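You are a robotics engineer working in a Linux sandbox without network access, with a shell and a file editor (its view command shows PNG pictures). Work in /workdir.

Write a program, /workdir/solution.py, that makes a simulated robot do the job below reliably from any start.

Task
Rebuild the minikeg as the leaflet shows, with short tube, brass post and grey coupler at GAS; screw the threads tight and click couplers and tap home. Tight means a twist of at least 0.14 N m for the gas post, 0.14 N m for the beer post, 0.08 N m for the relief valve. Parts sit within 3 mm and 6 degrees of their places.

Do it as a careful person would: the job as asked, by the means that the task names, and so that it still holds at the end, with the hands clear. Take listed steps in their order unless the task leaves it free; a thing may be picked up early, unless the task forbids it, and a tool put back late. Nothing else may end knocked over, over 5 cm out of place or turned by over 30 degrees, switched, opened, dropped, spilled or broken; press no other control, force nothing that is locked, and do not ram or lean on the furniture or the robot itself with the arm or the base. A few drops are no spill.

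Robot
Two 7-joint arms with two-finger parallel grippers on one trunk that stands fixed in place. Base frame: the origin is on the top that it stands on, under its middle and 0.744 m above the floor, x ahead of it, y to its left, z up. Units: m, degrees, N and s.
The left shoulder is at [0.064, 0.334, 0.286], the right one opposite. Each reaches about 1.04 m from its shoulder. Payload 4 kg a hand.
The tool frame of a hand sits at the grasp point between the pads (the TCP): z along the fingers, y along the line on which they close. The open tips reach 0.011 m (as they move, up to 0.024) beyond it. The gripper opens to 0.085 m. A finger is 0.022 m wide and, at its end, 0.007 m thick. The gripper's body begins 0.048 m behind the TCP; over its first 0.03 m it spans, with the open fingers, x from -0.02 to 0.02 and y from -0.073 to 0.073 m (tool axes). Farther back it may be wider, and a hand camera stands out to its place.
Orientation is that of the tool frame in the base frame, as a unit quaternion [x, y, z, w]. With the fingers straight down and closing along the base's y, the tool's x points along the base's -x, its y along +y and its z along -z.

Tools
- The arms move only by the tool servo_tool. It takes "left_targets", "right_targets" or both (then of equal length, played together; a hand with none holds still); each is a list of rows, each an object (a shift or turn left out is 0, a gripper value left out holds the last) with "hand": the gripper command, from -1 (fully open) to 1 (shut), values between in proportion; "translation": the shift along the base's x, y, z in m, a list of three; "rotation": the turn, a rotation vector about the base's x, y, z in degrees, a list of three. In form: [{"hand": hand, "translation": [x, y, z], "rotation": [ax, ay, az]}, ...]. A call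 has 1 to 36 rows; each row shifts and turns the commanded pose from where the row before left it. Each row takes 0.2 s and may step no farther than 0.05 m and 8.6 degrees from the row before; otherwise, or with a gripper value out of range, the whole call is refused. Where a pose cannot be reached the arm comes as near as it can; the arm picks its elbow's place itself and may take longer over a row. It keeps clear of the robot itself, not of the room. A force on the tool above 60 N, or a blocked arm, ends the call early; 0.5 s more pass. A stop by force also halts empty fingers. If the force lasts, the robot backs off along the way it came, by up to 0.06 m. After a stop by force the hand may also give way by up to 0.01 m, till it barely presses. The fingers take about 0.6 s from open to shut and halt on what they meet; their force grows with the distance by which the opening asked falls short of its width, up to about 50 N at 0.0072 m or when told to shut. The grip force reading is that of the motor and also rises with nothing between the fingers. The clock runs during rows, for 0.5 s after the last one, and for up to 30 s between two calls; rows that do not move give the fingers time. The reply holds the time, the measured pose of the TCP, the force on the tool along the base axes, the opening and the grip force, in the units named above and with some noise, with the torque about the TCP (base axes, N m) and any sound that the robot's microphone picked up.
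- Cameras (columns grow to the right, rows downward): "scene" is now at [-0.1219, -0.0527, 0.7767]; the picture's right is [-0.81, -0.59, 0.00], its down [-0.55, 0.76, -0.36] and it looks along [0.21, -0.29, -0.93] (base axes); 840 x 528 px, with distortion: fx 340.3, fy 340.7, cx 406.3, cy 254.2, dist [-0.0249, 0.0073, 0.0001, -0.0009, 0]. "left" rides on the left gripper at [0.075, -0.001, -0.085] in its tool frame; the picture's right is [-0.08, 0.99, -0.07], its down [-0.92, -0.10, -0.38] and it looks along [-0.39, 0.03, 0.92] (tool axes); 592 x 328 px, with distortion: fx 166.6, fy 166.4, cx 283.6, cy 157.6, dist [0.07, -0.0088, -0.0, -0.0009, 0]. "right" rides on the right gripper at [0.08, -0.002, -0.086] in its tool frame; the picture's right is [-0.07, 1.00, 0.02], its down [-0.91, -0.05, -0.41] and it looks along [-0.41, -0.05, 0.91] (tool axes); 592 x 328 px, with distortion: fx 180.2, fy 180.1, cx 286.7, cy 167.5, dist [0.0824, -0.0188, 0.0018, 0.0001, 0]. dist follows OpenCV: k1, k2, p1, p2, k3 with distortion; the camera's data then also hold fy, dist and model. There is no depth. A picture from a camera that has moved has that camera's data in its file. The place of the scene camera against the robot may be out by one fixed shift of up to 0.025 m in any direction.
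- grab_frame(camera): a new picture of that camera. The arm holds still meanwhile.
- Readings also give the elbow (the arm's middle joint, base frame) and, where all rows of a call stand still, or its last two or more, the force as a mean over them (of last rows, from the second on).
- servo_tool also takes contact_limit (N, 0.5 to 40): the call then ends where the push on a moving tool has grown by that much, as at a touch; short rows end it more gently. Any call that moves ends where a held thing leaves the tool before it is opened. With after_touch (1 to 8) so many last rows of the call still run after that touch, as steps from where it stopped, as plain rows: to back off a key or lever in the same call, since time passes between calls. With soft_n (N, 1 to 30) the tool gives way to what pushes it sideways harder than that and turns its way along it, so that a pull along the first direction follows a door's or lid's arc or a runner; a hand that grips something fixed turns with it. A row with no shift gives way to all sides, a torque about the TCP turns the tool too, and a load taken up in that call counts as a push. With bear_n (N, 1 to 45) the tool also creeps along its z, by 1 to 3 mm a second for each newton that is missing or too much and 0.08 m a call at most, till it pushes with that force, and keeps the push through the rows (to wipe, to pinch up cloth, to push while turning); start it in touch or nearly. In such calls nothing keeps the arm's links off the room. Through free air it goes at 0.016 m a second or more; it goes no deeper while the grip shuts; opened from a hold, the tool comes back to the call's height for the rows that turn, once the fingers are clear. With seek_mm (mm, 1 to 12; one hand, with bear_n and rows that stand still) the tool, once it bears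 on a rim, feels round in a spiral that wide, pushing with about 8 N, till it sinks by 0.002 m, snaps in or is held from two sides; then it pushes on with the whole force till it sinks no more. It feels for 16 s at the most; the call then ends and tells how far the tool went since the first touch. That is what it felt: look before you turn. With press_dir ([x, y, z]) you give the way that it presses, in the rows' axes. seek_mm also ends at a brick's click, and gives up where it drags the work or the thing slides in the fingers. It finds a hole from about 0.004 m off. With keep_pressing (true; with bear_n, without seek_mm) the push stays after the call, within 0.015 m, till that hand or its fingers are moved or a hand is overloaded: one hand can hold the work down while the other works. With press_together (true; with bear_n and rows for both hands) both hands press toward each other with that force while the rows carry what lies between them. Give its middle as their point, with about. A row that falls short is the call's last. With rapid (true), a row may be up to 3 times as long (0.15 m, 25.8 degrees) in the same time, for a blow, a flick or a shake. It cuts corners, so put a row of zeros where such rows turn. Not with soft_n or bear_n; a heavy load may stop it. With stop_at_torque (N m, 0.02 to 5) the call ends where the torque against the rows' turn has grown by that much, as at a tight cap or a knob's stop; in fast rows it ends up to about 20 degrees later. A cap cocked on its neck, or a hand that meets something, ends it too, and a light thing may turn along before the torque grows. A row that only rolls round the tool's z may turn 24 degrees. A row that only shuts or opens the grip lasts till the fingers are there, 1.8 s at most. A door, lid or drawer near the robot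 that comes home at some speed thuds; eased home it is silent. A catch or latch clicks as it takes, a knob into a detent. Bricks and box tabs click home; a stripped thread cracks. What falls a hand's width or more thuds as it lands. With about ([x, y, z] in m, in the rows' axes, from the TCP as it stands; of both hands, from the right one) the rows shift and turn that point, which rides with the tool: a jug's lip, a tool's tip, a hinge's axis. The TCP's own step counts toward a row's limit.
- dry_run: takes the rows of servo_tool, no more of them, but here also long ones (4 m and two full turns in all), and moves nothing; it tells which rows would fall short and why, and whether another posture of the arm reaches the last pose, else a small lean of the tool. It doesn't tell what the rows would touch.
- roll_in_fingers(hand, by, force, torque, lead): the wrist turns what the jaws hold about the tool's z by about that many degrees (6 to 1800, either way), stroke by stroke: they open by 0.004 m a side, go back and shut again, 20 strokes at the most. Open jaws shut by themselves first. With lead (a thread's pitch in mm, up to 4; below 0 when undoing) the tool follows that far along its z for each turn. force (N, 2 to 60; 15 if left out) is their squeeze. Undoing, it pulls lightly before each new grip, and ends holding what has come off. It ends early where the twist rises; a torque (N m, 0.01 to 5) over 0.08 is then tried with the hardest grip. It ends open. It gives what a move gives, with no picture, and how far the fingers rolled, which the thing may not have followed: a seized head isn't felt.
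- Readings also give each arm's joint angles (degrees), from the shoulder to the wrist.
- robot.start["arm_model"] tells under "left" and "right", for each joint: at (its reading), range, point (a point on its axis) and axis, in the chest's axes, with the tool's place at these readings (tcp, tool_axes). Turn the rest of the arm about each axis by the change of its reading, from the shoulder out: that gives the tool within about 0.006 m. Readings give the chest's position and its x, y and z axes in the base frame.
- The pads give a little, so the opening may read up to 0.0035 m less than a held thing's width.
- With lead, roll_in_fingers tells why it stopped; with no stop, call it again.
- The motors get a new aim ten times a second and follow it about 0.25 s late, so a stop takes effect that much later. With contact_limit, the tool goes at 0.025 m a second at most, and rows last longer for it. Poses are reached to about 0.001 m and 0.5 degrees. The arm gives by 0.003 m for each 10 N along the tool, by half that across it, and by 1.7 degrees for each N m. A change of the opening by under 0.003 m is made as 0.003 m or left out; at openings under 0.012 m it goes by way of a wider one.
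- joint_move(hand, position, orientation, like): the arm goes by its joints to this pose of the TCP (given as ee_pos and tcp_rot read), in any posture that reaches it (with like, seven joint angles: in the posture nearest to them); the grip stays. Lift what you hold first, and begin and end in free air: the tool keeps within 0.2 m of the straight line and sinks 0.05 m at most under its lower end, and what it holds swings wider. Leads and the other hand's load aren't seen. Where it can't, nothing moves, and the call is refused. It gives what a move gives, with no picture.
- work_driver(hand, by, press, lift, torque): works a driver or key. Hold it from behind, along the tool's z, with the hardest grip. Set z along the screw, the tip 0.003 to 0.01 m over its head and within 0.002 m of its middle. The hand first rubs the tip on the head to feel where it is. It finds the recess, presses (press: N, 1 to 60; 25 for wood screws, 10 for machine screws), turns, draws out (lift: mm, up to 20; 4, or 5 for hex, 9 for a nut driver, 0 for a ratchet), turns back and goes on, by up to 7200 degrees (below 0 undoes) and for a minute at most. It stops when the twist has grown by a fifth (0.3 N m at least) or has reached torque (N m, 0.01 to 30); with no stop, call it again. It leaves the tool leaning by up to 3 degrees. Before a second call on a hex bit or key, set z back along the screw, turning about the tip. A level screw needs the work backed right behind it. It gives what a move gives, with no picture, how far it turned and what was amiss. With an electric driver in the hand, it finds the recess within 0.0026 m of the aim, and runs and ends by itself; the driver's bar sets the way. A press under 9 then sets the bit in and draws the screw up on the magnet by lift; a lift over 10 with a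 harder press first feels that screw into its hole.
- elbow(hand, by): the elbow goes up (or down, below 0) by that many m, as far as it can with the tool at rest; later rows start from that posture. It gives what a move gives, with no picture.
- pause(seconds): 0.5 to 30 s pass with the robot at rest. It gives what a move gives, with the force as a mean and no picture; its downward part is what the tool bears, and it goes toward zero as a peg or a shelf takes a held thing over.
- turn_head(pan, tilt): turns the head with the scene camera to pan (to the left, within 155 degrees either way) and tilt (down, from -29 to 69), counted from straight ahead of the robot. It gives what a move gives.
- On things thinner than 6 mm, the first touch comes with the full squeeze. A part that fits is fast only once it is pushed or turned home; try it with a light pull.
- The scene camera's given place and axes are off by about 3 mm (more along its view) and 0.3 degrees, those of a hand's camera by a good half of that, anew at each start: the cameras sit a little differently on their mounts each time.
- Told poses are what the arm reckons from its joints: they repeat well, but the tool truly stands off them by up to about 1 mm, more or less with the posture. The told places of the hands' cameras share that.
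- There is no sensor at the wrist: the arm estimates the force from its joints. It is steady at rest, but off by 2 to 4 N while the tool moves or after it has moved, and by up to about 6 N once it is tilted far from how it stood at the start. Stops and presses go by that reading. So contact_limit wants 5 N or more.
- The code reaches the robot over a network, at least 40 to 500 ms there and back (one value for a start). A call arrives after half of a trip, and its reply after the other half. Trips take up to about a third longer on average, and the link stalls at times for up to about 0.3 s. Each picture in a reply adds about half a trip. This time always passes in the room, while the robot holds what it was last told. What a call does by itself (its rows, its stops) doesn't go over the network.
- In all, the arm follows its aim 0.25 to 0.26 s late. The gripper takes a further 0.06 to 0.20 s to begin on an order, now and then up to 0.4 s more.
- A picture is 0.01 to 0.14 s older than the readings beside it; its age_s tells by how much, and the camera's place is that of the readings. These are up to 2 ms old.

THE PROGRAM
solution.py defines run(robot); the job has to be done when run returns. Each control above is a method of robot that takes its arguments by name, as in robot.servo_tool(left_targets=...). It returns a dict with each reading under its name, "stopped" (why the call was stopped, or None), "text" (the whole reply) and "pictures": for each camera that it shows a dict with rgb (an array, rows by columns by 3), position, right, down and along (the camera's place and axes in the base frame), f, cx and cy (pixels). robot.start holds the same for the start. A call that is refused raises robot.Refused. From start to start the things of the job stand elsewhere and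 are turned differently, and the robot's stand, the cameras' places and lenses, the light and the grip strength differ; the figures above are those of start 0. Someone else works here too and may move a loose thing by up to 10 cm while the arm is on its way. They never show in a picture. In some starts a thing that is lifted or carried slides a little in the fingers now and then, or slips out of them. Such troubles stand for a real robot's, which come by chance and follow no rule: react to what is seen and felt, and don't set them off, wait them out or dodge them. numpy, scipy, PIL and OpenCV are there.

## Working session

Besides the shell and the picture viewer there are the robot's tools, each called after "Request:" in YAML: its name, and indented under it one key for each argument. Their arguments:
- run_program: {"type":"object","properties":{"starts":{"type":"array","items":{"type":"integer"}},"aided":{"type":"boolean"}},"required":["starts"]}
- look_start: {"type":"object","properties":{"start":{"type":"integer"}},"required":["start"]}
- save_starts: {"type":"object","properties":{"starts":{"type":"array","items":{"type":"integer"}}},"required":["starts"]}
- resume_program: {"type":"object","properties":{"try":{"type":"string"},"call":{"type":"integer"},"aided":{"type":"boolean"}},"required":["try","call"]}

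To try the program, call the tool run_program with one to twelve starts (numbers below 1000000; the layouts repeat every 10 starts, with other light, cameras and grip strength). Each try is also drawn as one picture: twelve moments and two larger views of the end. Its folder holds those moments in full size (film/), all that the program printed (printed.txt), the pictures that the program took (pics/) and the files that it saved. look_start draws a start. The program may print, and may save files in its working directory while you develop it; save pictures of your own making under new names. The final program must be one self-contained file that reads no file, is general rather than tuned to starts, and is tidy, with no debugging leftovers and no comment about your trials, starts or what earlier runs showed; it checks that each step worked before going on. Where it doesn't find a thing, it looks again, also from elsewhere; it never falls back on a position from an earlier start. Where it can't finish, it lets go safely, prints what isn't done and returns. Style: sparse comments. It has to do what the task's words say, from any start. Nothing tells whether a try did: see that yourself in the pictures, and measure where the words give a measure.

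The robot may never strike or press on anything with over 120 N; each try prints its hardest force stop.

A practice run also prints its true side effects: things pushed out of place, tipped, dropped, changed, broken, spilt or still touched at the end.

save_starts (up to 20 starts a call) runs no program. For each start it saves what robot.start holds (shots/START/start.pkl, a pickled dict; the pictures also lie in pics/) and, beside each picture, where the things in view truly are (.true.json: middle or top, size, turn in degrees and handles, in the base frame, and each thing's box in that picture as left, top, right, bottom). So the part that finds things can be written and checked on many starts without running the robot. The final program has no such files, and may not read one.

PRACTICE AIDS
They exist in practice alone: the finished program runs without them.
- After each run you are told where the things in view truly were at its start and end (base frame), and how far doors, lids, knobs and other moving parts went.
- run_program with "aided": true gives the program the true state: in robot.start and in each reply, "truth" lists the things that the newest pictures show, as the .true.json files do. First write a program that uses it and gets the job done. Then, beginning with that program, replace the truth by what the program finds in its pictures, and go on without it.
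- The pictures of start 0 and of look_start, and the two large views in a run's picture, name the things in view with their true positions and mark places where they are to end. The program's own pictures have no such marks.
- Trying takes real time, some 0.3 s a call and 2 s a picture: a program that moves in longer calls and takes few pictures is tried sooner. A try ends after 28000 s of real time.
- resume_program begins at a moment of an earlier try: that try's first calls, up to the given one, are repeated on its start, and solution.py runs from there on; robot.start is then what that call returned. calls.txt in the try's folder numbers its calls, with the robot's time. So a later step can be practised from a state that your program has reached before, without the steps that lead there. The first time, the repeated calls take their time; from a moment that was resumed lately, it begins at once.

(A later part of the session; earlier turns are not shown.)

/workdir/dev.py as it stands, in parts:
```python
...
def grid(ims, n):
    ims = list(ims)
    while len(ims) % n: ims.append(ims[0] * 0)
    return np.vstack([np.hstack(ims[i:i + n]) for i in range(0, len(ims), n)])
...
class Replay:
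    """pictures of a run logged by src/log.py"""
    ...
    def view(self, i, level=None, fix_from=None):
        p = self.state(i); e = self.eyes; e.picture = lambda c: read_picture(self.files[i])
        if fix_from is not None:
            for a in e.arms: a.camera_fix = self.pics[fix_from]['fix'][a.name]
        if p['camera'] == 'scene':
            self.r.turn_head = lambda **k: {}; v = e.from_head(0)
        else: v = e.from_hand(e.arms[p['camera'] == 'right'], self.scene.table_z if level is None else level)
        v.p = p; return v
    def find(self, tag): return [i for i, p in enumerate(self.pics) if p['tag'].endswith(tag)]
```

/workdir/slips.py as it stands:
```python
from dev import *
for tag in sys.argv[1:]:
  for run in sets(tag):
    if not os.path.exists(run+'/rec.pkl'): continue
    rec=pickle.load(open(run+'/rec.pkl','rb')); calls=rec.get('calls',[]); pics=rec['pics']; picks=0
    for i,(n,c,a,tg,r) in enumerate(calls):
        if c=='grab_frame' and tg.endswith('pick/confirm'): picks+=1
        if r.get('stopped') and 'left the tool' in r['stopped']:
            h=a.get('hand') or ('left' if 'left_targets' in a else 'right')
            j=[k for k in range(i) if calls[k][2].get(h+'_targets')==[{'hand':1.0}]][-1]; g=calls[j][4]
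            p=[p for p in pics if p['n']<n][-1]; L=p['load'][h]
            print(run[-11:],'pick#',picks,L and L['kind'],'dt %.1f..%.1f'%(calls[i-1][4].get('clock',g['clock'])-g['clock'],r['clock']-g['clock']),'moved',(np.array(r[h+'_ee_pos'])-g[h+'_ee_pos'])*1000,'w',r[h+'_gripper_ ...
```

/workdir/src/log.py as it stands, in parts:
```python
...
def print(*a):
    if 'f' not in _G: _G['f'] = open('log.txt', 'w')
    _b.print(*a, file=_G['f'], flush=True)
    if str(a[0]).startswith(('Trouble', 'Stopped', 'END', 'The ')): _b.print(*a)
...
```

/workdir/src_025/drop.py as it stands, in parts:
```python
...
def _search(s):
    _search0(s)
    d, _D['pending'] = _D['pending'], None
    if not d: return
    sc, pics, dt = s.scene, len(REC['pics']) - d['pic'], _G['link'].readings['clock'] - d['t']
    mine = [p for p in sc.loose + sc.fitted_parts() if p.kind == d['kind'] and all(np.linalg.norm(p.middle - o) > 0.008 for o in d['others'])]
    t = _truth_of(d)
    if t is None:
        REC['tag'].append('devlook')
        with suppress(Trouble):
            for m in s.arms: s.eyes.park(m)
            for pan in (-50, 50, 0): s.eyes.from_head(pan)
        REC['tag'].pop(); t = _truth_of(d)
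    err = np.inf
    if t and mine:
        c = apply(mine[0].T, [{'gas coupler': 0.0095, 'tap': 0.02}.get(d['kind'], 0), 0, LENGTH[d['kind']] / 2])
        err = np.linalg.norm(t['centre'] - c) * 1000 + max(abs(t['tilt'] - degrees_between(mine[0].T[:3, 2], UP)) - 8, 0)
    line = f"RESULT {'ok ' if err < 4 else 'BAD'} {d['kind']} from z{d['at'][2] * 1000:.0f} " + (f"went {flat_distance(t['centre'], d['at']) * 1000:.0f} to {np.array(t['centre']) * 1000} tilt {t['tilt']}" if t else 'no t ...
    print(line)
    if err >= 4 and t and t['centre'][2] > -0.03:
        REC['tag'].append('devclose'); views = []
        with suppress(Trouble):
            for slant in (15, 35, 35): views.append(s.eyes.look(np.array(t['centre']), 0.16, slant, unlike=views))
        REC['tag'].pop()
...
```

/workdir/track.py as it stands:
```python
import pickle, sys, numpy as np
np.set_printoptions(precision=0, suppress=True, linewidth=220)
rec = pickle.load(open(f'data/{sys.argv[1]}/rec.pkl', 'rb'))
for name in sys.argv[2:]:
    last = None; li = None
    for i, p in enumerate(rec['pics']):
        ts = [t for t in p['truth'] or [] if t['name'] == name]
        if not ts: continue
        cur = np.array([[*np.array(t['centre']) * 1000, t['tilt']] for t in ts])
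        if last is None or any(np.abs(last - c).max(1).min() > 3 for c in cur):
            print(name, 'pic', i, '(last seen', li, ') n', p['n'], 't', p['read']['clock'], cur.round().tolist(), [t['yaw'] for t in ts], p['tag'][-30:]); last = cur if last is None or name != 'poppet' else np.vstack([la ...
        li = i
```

Request:
run_program:
  starts: [70,72,73,76,79]
  aided: true

```text
start 70: the program ran to its end; ended at 2353 s after 1124 calls; force stops 0; side effects: hb gas post was dropped, not set down; hb keg tap was dropped, not set down; hb beer post was dropped, not set down; picture: runs/026_start70/film.png
truly, at the start (base frame, m): party minikeg middle [0.229, -0.302, 0.074], turned 93.0 degrees; short dip tube middle [0.399, -0.039, 0.018], turned 142.0 degrees; poppet middle [0.22, -0.729, 0.017], turned -68.0 degrees; long dip tube middle [0.104, -0.127, 0.064], turned 119.0 degrees; poppet middle [0.143, -0.079, 0.05], turned -162.0 degrees; gas post middle [0.285, -0.021, 0.009], turned 136.0 degrees; gas coupler middle [0.333, -0.595, 0.009], turned -132.0 degrees; beer post middle [0.362, -0.512, 0.009], turned 157.0 degrees; beer coupler middle [0.286, -0.472, 0.012], turned 132.0 degrees; relief valve middle [0.359, -0.386, 0.006], turned -67.0 degrees; keg tap middle [0.198, -0.043, 0.058], turned 51.0 degrees; low oak block middle [0.177, -0.631, 0.006], turned 54.0 degrees
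truly, at the end (base frame, m): party minikeg middle [0.229, -0.302, 0.074], turned 93.0 degrees; poppet middle [0.288, -0.275, 0.142], turned -131.0 degrees; gas post middle [0.232, -0.36, 0.163], turned -54.0 degrees; gas coupler middle [0.223, -0.36, 0.19], turned 92.0 degrees; beer post middle [0.226, -0.244, 0.163], turned -159.0 degrees; beer coupler middle [0.226, -0.244, 0.19], turned 43.0 degrees; relief valve middle [0.261, -0.3, 0.156], turned -5.0 degrees; keg tap middle [0.246, -0.243, 0.233], turned 93.0 degrees; low oak block middle [0.177, -0.631, 0.006], turned 54.0 degrees; leaflet middle [-0.113, -0.64, 0.129], turned 85.0 degrees
Trouble with the relief valve: it has slipped out of the hand
Trouble with the short tube: it has slipped out of the hand
Trouble with the poppet: it has slipped out of the hand
Stopped (dev goes on): the poppet is not in sight
Trouble with the gas post: it has slipped out of the hand
Trouble with the beer post: it has slipped out of the hand
Trouble with the tap: it has slipped out of the hand
END t=2353 calls 1124 pics 232 cpu 265 rss 469

start 72: the program ran to its end; ended at 2111 s after 1073 calls; force stops 0; side effects: none; picture: runs/026_start72/film.png
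truly, at the start (base frame, m): party minikeg middle [0.292, -0.299, 0.073], turned 107.0 degrees; short dip tube middle [0.278, -0.547, 0.018], turned -153.0 degrees; poppet middle [0.222, -0.738, 0.016], turned -128.0 degrees; long dip tube middle [0.192, -0.117, 0.063], turned 99.0 degrees; poppet middle [0.162, -0.062, 0.049], turned -154.0 degrees; gas post middle [0.308, -0.474, 0.009], turned 142.0 degrees; gas coupler middle [0.354, -0.558, 0.008], turned -134.0 degrees; beer post middle [0.311, -0.028, 0.009], turned -65.0 degrees; beer coupler middle [0.303, 0.054, 0.011], turned 33.0 degrees; relief valve middle [0.143, -0.46, 0.006], turned 125.0 degrees; keg tap middle [0.15, 0.002, 0.057], turned 119.0 degrees; high oak block middle [0.162, -0.062, 0.016], turned 119.0 degrees; low oak block middle [0.148, -0.623, 0.026], turned 59.0 degrees
truly, at the end (base frame, m): party minikeg middle [0.294, -0.299, 0.073], turned 107.0 degrees; gas post middle [0.31, -0.354, 0.163], turned -97.0 degrees; gas coupler middle [0.301, -0.357, 0.19], turned 106.0 degrees; beer post middle [0.277, -0.243, 0.163], turned -160.0 degrees; beer coupler middle [0.277, -0.243, 0.19], turned 144.0 degrees; relief valve middle [0.324, -0.289, 0.155], turned -123.0 degrees; keg tap middle [0.296, -0.237, 0.232], turned 107.0 degrees; low oak block middle [0.148, -0.623, 0.026], turned 59.0 degrees; leaflet middle [-0.075, -0.602, 0.128], turned 94.0 degrees
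Trouble with the long tube: it has slipped out of the hand
Trouble with the poppet: it has slipped out of the hand
Trouble with the poppet: it has slipped out of the hand
Trouble with the gas post: it has slipped out of the hand
Trouble with the gas coupler: it has slipped out of the hand
Trouble with the tap: it has slipped out of the hand
END t=2110 calls 1073 pics 213 cpu 208 rss 455

start 73: the program ran to its end; ended at 3735 s after 1651 calls; force stops 0; side effects: none; picture: runs/026_start73/film.png
truly, at the start (base frame, m): party minikeg middle [0.22, -0.076, 0.077], turned -103.0 degrees; short dip tube middle [0.138, 0.267, 0.021], turned -143.0 degrees; poppet middle [0.162, 0.225, 0.005], turned 93.0 degrees; long dip tube middle [0.221, -0.327, 0.067], turned -170.0 degrees; poppet middle [0.251, -0.381, 0.053], turned 23.0 degrees; gas post middle [0.034, 0.098, 0.012], turned -1.0 degrees; gas coupler middle [0.012, 0.212, 0.012], turned -31.0 degrees; beer post middle [0.007, -0.158, 0.012], turned -6.0 degrees; beer coupler middle [0.133, -0.262, 0.015], turned -6.0 degrees; relief valve middle [0.189, 0.086, 0.009], turned -126.0 degrees; keg tap middle [0.263, -0.445, 0.061], turned -61.0 degrees; high oak block middle [0.251, -0.381, 0.019], turned -61.0 degrees; leaflet middle [0.487, 0.192, 0.132], turned -90.0 degrees
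truly, at the end (base frame, m): party minikeg middle [0.22, -0.076, 0.077], turned -103.0 degrees; poppet middle [0.226, -0.059, 0.149], turned -145.0 degrees; gas post middle [0.233, -0.02, 0.166], turned -116.0 degrees; gas coupler middle [0.242, -0.022, 0.194], turned -104.0 degrees; beer post middle [0.207, -0.133, 0.166], turned -142.0 degrees; beer coupler middle [0.207, -0.133, 0.194], turned -174.0 degrees; relief valve middle [0.308, -0.505, 0.009], turned -145.0 degrees; keg tap middle [0.297, -0.424, 0.057], turned 59.0 degrees; high oak block middle [0.229, -0.364, 0.019], turned -55.0 degrees
Trouble with the relief valve: it has slipped out of the hand
Stopped (dev goes on): the relief valve is not in sight
Trouble with the poppet: it has slipped out of the hand
Trouble with the poppet: it has slipped out of the hand
Trouble with the poppet: no way to pick it up
Trouble with the poppet: no way to pick it up
Trouble with the poppet: no way to pick it up
Trouble with the poppet: no way to pick it up
Trouble with the poppet: no way to pick it up
Stopped (dev goes on): the poppet could not be fitted
Trouble with the gas coupler: it has slipped out of the hand
Trouble with the beer coupler: it has slipped out of the hand
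Trouble with the tap: the tap is no longer where it was
Stopped (dev goes on): the tap is not in sight
END t=3734 calls 1651 pics 410 cpu 371 rss 589

start 76: the program ran to its end; ended at 2108 s after 1037 calls; force stops 0; side effects: none; picture: runs/026_start76/film.png
truly, at the start (base frame, m): party minikeg middle [0.236, -0.266, 0.073], turned 98.0 degrees; short dip tube middle [0.326, -0.634, 0.017], turned 37.0 degrees; poppet middle [0.448, -0.34, 0.016], turned -17.0 degrees; long dip tube middle [0.171, -0.073, 0.063], turned 169.0 degrees; poppet middle [0.207, -0.022, 0.049], turned -140.0 degrees; gas post middle [0.329, -0.144, 0.008], turned -35.0 degrees; gas coupler middle [0.337, -0.425, 0.008], turned 16.0 degrees; beer post middle [0.418, 0.005, 0.008], turned -36.0 degrees; beer coupler middle [0.368, -0.556, 0.011], turned 72.0 degrees; relief valve middle [0.364, -0.503, 0.005], turned -27.0 degrees; keg tap middle [0.259, 0.017, 0.057], turned 55.0 degrees; low oak block middle [0.254, -0.574, 0.005], turned 87.0 degrees
truly, at the end (base frame, m): party minikeg middle [0.237, -0.266, 0.073], turned 98.0 degrees; gas post middle [0.244, -0.323, 0.163], turned -137.0 degrees; gas coupler middle [0.235, -0.325, 0.19], turned 98.0 degrees; beer post middle [0.229, -0.208, 0.163], turned -121.0 degrees; beer coupler middle [0.229, -0.208, 0.19], turned -29.0 degrees; relief valve middle [0.268, -0.261, 0.155], turned 177.0 degrees; keg tap middle [0.249, -0.206, 0.232], turned 98.0 degrees; low oak block middle [0.254, -0.574, 0.005], turned 87.0 degrees; leaflet middle [-0.052, -0.628, 0.128], turned 90.0 degrees
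Trouble with the relief valve: it has slipped out of the hand
Trouble with the short tube: it has slipped out of the hand
Trouble with the long tube: it has slipped out of the hand
Trouble with the beer post: it has slipped out of the hand
Trouble with the gas coupler: it has slipped out of the hand
Trouble with the tap: it has slipped out of the hand
END t=2108 calls 1037 pics 210 cpu 169 rss 446

start 79: the program ran to its end; ended at 3916 s after 1682 calls; force stops 0; side effects: hb relief on the floor; picture: runs/026_start79/film.png
truly, at the start (base frame, m): party minikeg middle [0.299, -0.28, 0.073], turned 57.0 degrees; poppet middle [0.268, -0.66, 0.016], turned -53.0 degrees; long dip tube middle [0.223, -0.04, 0.063], turned 2.0 degrees; poppet middle [0.199, 0.016, 0.049], turned 169.0 degrees; gas post middle [0.38, 0.026, 0.008], turned 52.0 degrees; gas coupler middle [0.463, -0.592, 0.008], turned -171.0 degrees; beer post middle [0.422, -0.066, 0.008], turned -23.0 degrees; beer coupler middle [0.407, -0.475, 0.011], turned -131.0 degrees; relief valve middle [0.481, -0.478, 0.005], turned -171.0 degrees; keg tap middle [0.192, 0.081, 0.057], turned 113.0 degrees; low oak block middle [0.307, -0.525, 0.025], turned 79.0 degrees
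truly, at the end (base frame, m): party minikeg middle [0.301, -0.28, 0.073], turned 57.0 degrees; poppet middle [0.35, -0.263, 0.141], turned -125.0 degrees; long dip tube middle [0.264, -0.1, 0.025], turned 168.0 degrees; gas post middle [0.269, -0.329, 0.163], turned -71.0 degrees; gas coupler middle [0.261, -0.323, 0.19], turned 56.0 degrees; beer post middle [0.332, -0.231, 0.163], turned 139.0 degrees; beer coupler middle [0.332, -0.231, 0.19], turned 81.0 degrees; keg tap middle [0.349, -0.242, 0.232], turned 58.0 degrees; leaflet middle [0.053, -0.655, 0.128], turned 94.0 degrees; low oak block middle [0.307, -0.525, 0.025], turned 79.0 degrees
Trouble with the relief valve: it has slipped out of the hand
Stopped (dev goes on): the relief valve is not in sight
Trouble with the short tube: it has slipped out of the hand
Trouble with the long tube: it has slipped out of the hand
Stopped (dev goes on): the long tube is not in sight
Trouble with the poppet: it has slipped out of the hand
The poppet is missing from the BEER port
Stopped (dev goes on): the poppet is not in sight
Trouble with the beer post: it has slipped out of the hand
Trouble with the beer coupler: it has slipped out of the hand
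END t=3916 calls 1682 pics 419 cpu 379 rss 503
```

```bash
cd /workdir; cp -r runs/026_start* data/; for s in 70 72 73 76 79; do echo == $s $(grep -c "RESULT ok" data/026_start$s/log.txt) ok, $(grep -c "push_clear" data/026_start$s/log.txt) pushes; grep "RESULT BAD" data/026_start$s/log.txt; done; python slips.py 026 | cut -c1-150; python track.py 026_start73 'relief valve' 'high oak block' 'keg tap' | head -16 | cut -c1-150; python track.py 026_start79 'relief valve' | head -4 | cut -c1-150; grep "DROP relief" data/026_start7[39]/log.txt
```

```text
== 70 5 ok, 0 pushes
RESULT BAD poppet from z212 went 27 to [ 288. -275.  142.] tilt 90 err inf pics 91+60 dt 469
== 72 5 ok, 0 pushes
RESULT BAD poppet from z142 went 21 to [ 231. -184.    2.] tilt 90 err 4.1 share 0.52 pics 100+9 dt 39
== 73 2 ok, 6 pushes
RESULT BAD relief valve from z75 went 582 to [ 500. -724.   -8.] tilt 179 err inf pics 122+57 dt 461
RESULT BAD poppet from z190 went 53 to [ 269. -256.    5.] tilt 98 err 7.8 share 0.35 pics 195+15 dt 102
== 76 4 ok, 0 pushes
RESULT BAD long tube from z199 went 83 to [268. -92.   1.] tilt 89 err 28.9 share 0.42 pics 74+17 dt 103
== 79 3 ok, 0 pushes
RESULT BAD relief valve from z113 went 627 to [   40. -1048.  -735.] tilt 90 err inf pics 53+58 dt 559
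026_start73 pick# 6 poppet dt 0.0..23.4 moved [  68.2 -303.4  272.4] w 0.0 thud joint_move
026_start76 pick# 1 relief valve dt 4.4..6.9 moved [ -15.7 -250.9   21.1] w 0.0 None servo_tool
026_start79 pick# 4 long tube dt 0.0..2.4 moved [-0.4 -0.3 70.3] w 0.0 thud servo_tool
026_start79 pick# 16 beer coupler dt 2.5..4.6 moved [ 5.8 22.8 72.9] w 0.0 None joint_move
relief valve pic 0 (last seen None ) n 7 t 14.5 [[189.0, 86.0, 9.0, 90.0]] [-126.0] 
relief valve pic 112 (last seen 111 ) n 398 t 994.1 [[135.0, 128.0, 9.0, 90.0]] [-136.0] advance/search/examine
relief valve pic 118 (last seen 117 ) n 448 t 1104.7 [[458.0, -145.0, 9.0, 90.0]] [-138.0] advance/search/examine
relief valve pic 122 (last seen 121 ) n 473 t 1165.5 [[450.0, -94.0, -8.0, 179.0]] [-176.0] advance/search/sweep
relief valve pic 123 (last seen 122 ) n 475 t 1168.0 [[458.0, -93.0, -8.0, 179.0]] [-177.0] advance/search/sweep
relief valve pic 124 (last seen 123 ) n 477 t 1170.1 [[464.0, -93.0, -8.0, 179.0]] [-177.0] advance/search/sweep
relief valve pic 125 (last seen 124 ) n 479 t 1174.2 [[477.0, -94.0, -8.0, 179.0]] [-179.0] advance/search/sweep
relief valve pic 126 (last seen 125 ) n 481 t 1177.1 [[486.0, -93.0, -8.0, 179.0]] [-180.0] advance/search/examine
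relief valve pic 127 (last seen 126 ) n 488 t 1197.0 [[548.0, -99.0, -8.0, 179.0]] [173.0] advance/search/examine
relief valve pic 128 (last seen 127 ) n 490 t 1200.8 [[560.0, -101.0, -8.0, 179.0]] [172.0] advance/search/sweep
relief valve pic 129 (last seen 128 ) n 492 t 1203.1 [[567.0, -102.0, -8.0, 179.0]] [171.0] advance/search/sweep
relief valve pic 130 (last seen 129 ) n 494 t 1206.8 [[578.0, -104.0, -8.0, 179.0]] [170.0] advance/search/sweep
relief valve pic 131 (last seen 130 ) n 497 t 1212.5 [[596.0, -108.0, -8.0, 179.0]] [168.0] advance/search/sweep
relief valve pic 132 (last seen 131 ) n 500 t 1217.6 [[612.0, -113.0, -8.0, 179.0]] [166.0] advance/search/sweep
relief valve pic 133 (last seen 132 ) n 502 t 1220.4 [[620.0, -115.0, -8.0, 179.0]] [165.0] advance/search/sweep
relief valve pic 134 (last seen 133 ) n 505 t 1225.8 [[636.0, -120.0, -8.0, 179.0]] [163.0] advance/search/sweep
relief valve pic 0 (last seen None ) n 7 t 14.6 [[481.0, -478.0, 5.0, 90.0]] [-171.0] 
relief valve pic 53 (last seen 52 ) n 185 t 466.2 [[40.0, -1048.0, -735.0, 90.0]] [31.0] advance/search/sweep
data/026_start73/log.txt:DROP relief valve [ 444.9 -144.6   75.4]
data/026_start79/log.txt:DROP relief valve [ 436.9 -562.2  112.8]Traceback (most recent call last):
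  File "/workdir/track.py", line 11, in <module>
    print(name, 'pic', i, '(last seen', li, ') n', p['n'], 't', p['read']['clock'], cur.round().tolist(), [t['yaw'] for t in ts], p['tag'][-30:]); last = cur if last is None or name != 'poppet' else np.vstack([last, cur])
    ~~~~~^^^^^^^^^^^^^^^^^^^^^^^^^^^^^^^^^^^^^^^^^^^^^^^^^^^^^^^^^^^^^^^^^^^^^^^^^^^^^^^^^^^^^^^^^^^^^^^^^^^^^^^^^^^^^^^^^^^^^^^^^^^^^^^^^^^^^^^^
BrokenPipeError: [Errno 32] Broken pipe
```

```bash
cd /workdir && grep -E "examine|busy_sites t|push" data/026_start73/log.txt | head -62 | cut -c1-120 | sed 's/true-mine.*//; s/examine//' | paste - - | sed 's/  */ /g' | cut -c1-170; python - <<'E'
from dev import *
ims=[]
for run in ('70','73','79'):
    R=Replay('data/026_start'+run); idx=R.find('devclose'); 
    if run=='73': idx=[i for i,p in enumerate(R.pics) if p['tag'].endswith('examine') and any(t['name']=='poppet' and 0.14<t['centre'][2]<0.155 for t in p['truth'])][:3]
    if run=='79':
        idx=[i for i,p in enumerate(R.pics) if p['camera']!='scene' and any(t['name']=='long dip tube' and 0.01<t['centre'][2]<0.04 for t in p['truth'])]
        print([t for t in R.pics[idx[0]]['truth'] if t['name']=='long dip tube'], idx[:5]); idx=idx[1:12:4]
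    print(run,idx)
    for i in idx[:2]:
        v=R.view(i); im=(255*(v.rgb[:,:,::-1]/255)**0.8).astype(np.uint8).copy(); cv2.putText(im,f'{run}:{i}',(3,14),0,0.5,(0,255,255),1); ims.append(im)
cv2.imwrite('v/a.png',grid(ims,2))
E
```

```text
busy_sites t=231 n=105 pic=28 [219.6 -76.6 -1. ] 0.51 ['relief valve', 'short tube', 'long tube', 'poppet', 'poppet', '	 t=231 n=105 pic=28 [ 220.6 -327.7 39.2] 0.036 pro
 -> long tube [ 221.2 -327.3 66.8] tilt 0 share 0.81 ev 141 	 t=252 n=111 pic=30 [ 250.2 -382.2 39.2] 0.036 promise 2.00
 -> poppet [ 250.7 -382.3 52. ] tilt 0 share 0.64 ev 60 	 t=275 n=120 pic=32 [ 279.8 -436.6 39.2] 0.036 promise 2.00
 -> tap [ 280.1 -436.3 60.4] tilt 0 share 0.55 ev 142 	 t=286 n=125 pic=34 [ 147.9 -271. -1. ] 0.000 promise 1.15
 -> beer coupler [ 133.1 -261.6 14.6] tilt 94 share 0.62 ev 122 	 t=306 n=134 pic=36 [ 18.9 -160. -1. ] 0.000 promise 1.15
 -> beer post [ 7. -157.8 12.6] tilt 90 share 0.50 ev 212 	 t=335 n=145 pic=39 [ 0.9 -34. -1. ] 0.000 promise 1.15
 t=362 n=155 pic=41 [39.9 98. -1. ] 0.000 promise 1.15	 -> gas post [34. 97.3 11.1] tilt 90 share 0.56 ev 267 
 t=419 n=174 pic=45 [ 21.9 209. -1. ] 0.000 promise 1.15	 -> gas coupler [ 4.7 217.5 13.5] tilt 94 share 0.68 ev 300 
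 t=441 n=180 pic=47 [135.9 269. -1. ] 0.000 promise 1.15	 -> short tube [137.6 265.3 20.3] tilt 0 share 0.67 ev 98 
 t=461 n=187 pic=49 [159.9 224. -1. ] 0.000 promise 1.15	 -> None
 t=508 n=198 pic=53 [183.9 86. -1. ] 0.000 promise 1.15	 -> relief valve [188.3 85.3 8.4] tilt 90 share 0.67 ev 138 
 busy_sites t=549 n=211 pic=58 [159.9 224. -1. ] 0.16 ['poppet']	 t=549 n=211 pic=58 [ 0.9 41. -1. ] 0.000 promise 1.09
 -> None	 t=579 n=225 pic=61 [ 690.9 -313. -1. ] 0.000 promise 1.06
 t=614 n=238 pic=64 [ 231.9 -487. -1. ] 0.000 promise 0.92	 -> None
 t=631 n=245 pic=66 [186.9 119. -1. ] 0.000 promise 0.66	 -> None
 t=648 n=252 pic=68 [234.9 41. -1. ] 0.000 promise 0.52	 -> None
 t=654 n=256 pic=70 [180.9 53. -1. ] 0.000 promise 0.52	 -> None
 t=676 n=264 pic=72 [235.2 122. 17.4] 0.016 promise 0.20	 -> None
 t=682 n=268 pic=74 [240.5 183.8 17.4] 0.016 promise 0.20	 -> None
 t=688 n=272 pic=76 [245.7 245.6 17.4] 0.016 promise 0.20	 -> None
 busy_sites t=854 n=355 pic=102 [323.9 -53. -2. ] 0.8 ['poppet']	 t=854 n=355 pic=102 [165.9 224. -1. ] 0.000 promise 1.15
 -> poppet [162.8 226.1 4.9] tilt 90 share 0.35 ev 58 	 t=896 n=367 pic=106 [ 720.9 -661. -1. ] 0.000 promise 1.07
 t=916 n=371 pic=107 [ 72.9 -754. -1. ] 0.000 promise 1.07	 -> None
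 t=930 n=378 pic=110 [ 705.9 -706. -1. ] 0.000 promise 1.04	 -> None
 push_clear t=955 n=385 pic=112 relief valve [188.3 85.3 8.4] tilt 90 share 0.67 ev 138 	 t=978 n=392 pic=112 [188.3 85.3 -1. ] 0.000 promise 2.00
 -> None	 t=1013 n=406 pic=114 [128.9 131.1 -1. ] 0.000 promise 2.00
 -> relief valve [133.9 128.1 9.3] tilt 90 share 0.64 ev 124 	 t=1088 n=441 pic=118 [ 455.6 -143.9 -1. ] 0.000 promise 2.00
 -> relief valve [ 457.3 -144.5 9.3] tilt 90 share 0.64 ev 127 	 busy_sites t=1174 n=479 pic=126 [ 457.5 -156.1 -1. ] 0.16 ['relief valve']
 t=1174 n=479 pic=126 [465.9 -97. -1. ] 0.000 promise 1.11	 -> None
 busy_sites t=1261 n=522 pic=140 [ 457.5 -156.1 -1. ] 0.32 ['relief valve']	 t=1261 n=522 pic=140 [429.9 -25. -1. ] 0.000 promise 0.94
 -> None	 t=1293 n=535 pic=142 [ 666.9 -166. -1. ] 0.000 promise 0.65
70 [151, 152, 153]
73 [220, 221, 234]
[{'name': 'long dip tube', 'centre': [0.264, -0.1, 0.025], 'size': [0.016, 0.016, 0.127], 'yaw': 168.0, 'tilt': 111, 'foot_top_z': [-0.008, 0.058]}] [127, 128, 129, 130, 131]
79 [128, 132, 136]
```

View /workdir/v/a.png

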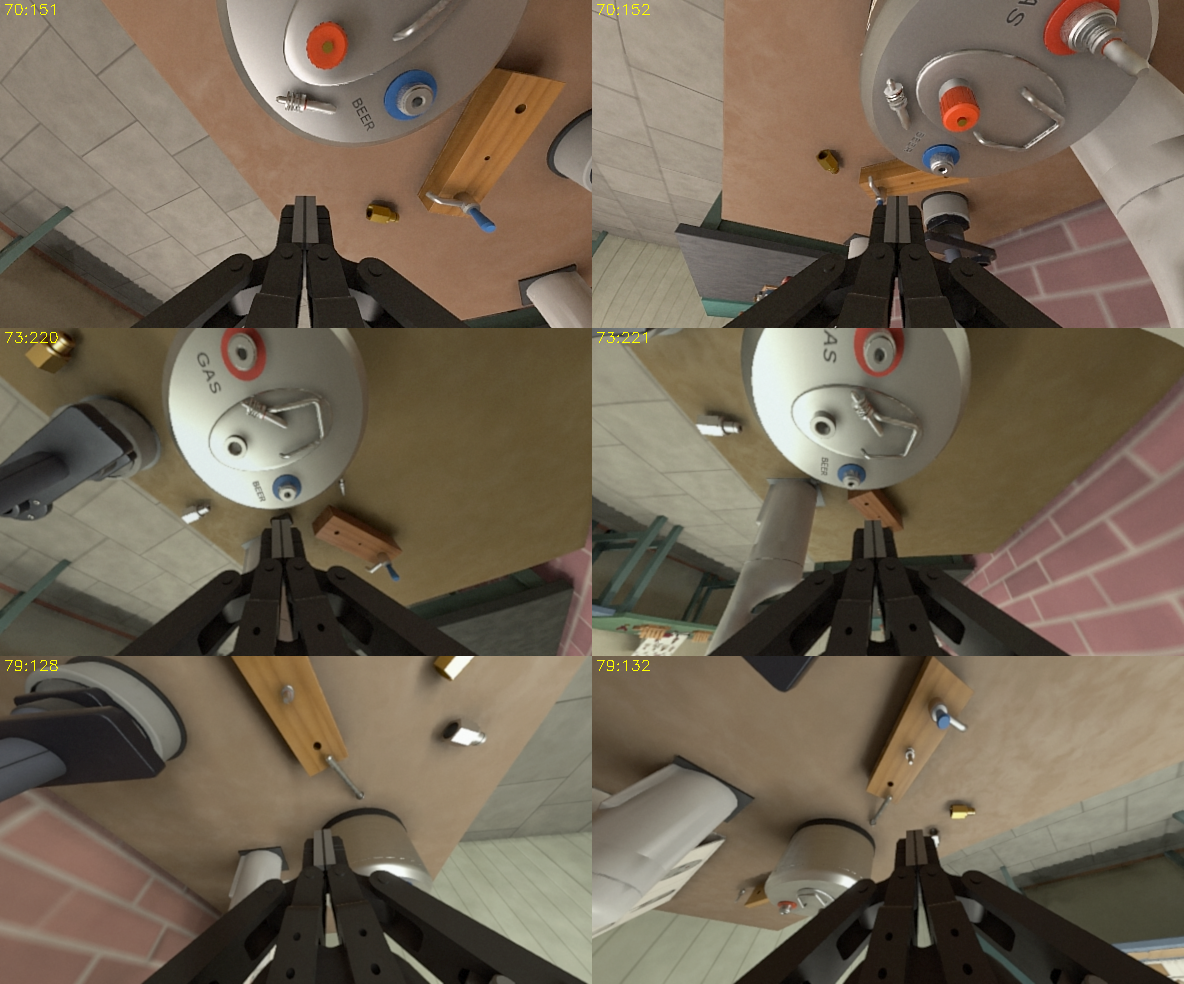

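```bash
cd /workdir && ls && wc -l src/*
```

```text
__pycache__
calls.py
camfix.pkl
crop.py
data
dev.py
ed.py
fits.pkl
fits0.pkl
fits1.pkl
headfix.pkl
mk.sh
o0.txt
o1.txt
o2.txt
p1.py
pics
runs
shots
slides.py
slips.py
solution.py
src
src_019
src_024
src_025
start0
t1.py
t10.py
t11.py
t12.py
t13.py
t14.py
t15.py
t16.py
t17.py
t18.py
t19.py
t2.py
t20.py
t21.py
t22.py
t23.py
t24.py
t25.py
t26.py
t27.py
t28.py
t29.py
t3.py
t30.py
t31.py
t32.py
t33.py
t34.py
t4.py
t5.py
t6.py
t7.py
t8.py
t9.py
track.py
v
   161 src/10_geometry.py
    83 src/20_parts.py
   217 src/30_vision.py
   450 src/40_motion.py
   245 src/50_scene.py
    72 src/55_match.py
   172 src/56_room.py
   335 src/60_survey.py
   269 src/70_handling.py
   235 src/80_assembly.py
    18 src/90_run.py
    67 src/base0.py
    88 src/drop.py
    12 src/e1.py
    26 src/e2.py
    27 src/e3.py
    39 src/e4.py
    26 src/e5.py
    51 src/kin0.py
   105 src/log.py
    31 src/rec.py
   104 src/x0.py
    23 src/x1.py
    20 src/x2.py
  2876 total
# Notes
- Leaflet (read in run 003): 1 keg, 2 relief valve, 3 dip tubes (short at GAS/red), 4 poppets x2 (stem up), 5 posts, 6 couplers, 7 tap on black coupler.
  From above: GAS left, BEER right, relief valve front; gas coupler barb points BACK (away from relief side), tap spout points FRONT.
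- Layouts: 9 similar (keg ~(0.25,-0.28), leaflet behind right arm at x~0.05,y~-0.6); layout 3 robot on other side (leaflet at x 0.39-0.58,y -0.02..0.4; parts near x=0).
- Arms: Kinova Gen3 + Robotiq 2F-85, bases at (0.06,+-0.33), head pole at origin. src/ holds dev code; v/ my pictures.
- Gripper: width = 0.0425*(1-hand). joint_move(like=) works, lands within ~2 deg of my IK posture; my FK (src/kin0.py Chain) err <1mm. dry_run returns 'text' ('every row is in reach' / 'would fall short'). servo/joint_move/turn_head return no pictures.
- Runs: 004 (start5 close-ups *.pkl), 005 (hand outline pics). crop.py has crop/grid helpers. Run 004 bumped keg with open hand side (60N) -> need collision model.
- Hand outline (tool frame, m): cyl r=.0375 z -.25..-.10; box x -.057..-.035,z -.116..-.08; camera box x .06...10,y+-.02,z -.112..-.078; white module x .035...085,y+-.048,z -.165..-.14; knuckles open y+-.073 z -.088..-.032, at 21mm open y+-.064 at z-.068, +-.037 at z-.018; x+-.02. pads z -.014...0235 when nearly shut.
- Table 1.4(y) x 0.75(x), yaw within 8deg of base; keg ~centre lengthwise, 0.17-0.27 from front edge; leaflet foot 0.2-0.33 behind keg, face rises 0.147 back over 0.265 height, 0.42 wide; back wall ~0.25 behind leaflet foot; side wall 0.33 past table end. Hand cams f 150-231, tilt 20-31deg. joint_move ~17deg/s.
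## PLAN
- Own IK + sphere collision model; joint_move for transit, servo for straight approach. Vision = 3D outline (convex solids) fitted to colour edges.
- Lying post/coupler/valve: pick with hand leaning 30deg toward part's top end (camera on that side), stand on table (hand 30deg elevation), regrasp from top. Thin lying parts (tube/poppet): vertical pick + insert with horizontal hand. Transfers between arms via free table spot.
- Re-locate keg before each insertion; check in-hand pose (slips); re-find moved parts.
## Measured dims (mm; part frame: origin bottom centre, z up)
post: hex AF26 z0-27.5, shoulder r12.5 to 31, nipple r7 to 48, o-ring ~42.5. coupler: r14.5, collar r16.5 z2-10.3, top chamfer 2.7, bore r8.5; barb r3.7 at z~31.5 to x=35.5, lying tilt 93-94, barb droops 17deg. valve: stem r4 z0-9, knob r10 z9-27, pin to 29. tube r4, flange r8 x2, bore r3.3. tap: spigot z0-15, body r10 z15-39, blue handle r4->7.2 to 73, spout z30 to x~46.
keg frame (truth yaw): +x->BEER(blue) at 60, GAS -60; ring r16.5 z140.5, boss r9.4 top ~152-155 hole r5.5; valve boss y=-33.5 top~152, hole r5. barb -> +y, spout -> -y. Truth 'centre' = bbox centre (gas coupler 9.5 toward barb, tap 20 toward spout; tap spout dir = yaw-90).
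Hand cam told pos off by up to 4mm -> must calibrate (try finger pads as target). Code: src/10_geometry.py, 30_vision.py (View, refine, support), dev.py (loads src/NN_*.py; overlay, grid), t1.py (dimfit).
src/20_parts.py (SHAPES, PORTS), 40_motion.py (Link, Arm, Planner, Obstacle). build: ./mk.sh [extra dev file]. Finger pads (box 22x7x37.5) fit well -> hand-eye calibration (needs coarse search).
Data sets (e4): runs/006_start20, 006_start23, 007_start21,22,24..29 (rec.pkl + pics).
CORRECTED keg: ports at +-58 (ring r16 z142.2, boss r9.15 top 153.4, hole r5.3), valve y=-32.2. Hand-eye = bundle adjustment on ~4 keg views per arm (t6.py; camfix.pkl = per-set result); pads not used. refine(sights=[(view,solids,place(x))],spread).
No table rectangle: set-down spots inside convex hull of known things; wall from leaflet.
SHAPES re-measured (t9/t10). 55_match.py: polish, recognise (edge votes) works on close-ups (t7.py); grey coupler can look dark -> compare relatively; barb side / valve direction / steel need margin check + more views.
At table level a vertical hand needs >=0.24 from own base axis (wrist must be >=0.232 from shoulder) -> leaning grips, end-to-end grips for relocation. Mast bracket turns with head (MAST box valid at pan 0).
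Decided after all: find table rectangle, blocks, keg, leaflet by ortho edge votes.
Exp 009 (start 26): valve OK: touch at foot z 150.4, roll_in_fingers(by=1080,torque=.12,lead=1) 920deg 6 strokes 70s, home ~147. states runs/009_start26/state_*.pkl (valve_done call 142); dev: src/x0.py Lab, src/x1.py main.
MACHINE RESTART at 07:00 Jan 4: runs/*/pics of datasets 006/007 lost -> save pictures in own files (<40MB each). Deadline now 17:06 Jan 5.
Exp 010: tubes (flange grip, drop 5mm) and poppets (stem grip) went in fine; tube middles keg z 134 / 93, poppet middle 170 (foot ~149, touch force at 148.6). Replay on resume is NOT exact (valve was lost in replay).
Exp 011: posts touch at foot 149; roll_in_fingers has ~60 s limit -> stopped None means NOT tight, call again. state runs/011_start26/'state_beer post_in.pkl' call 425.
```

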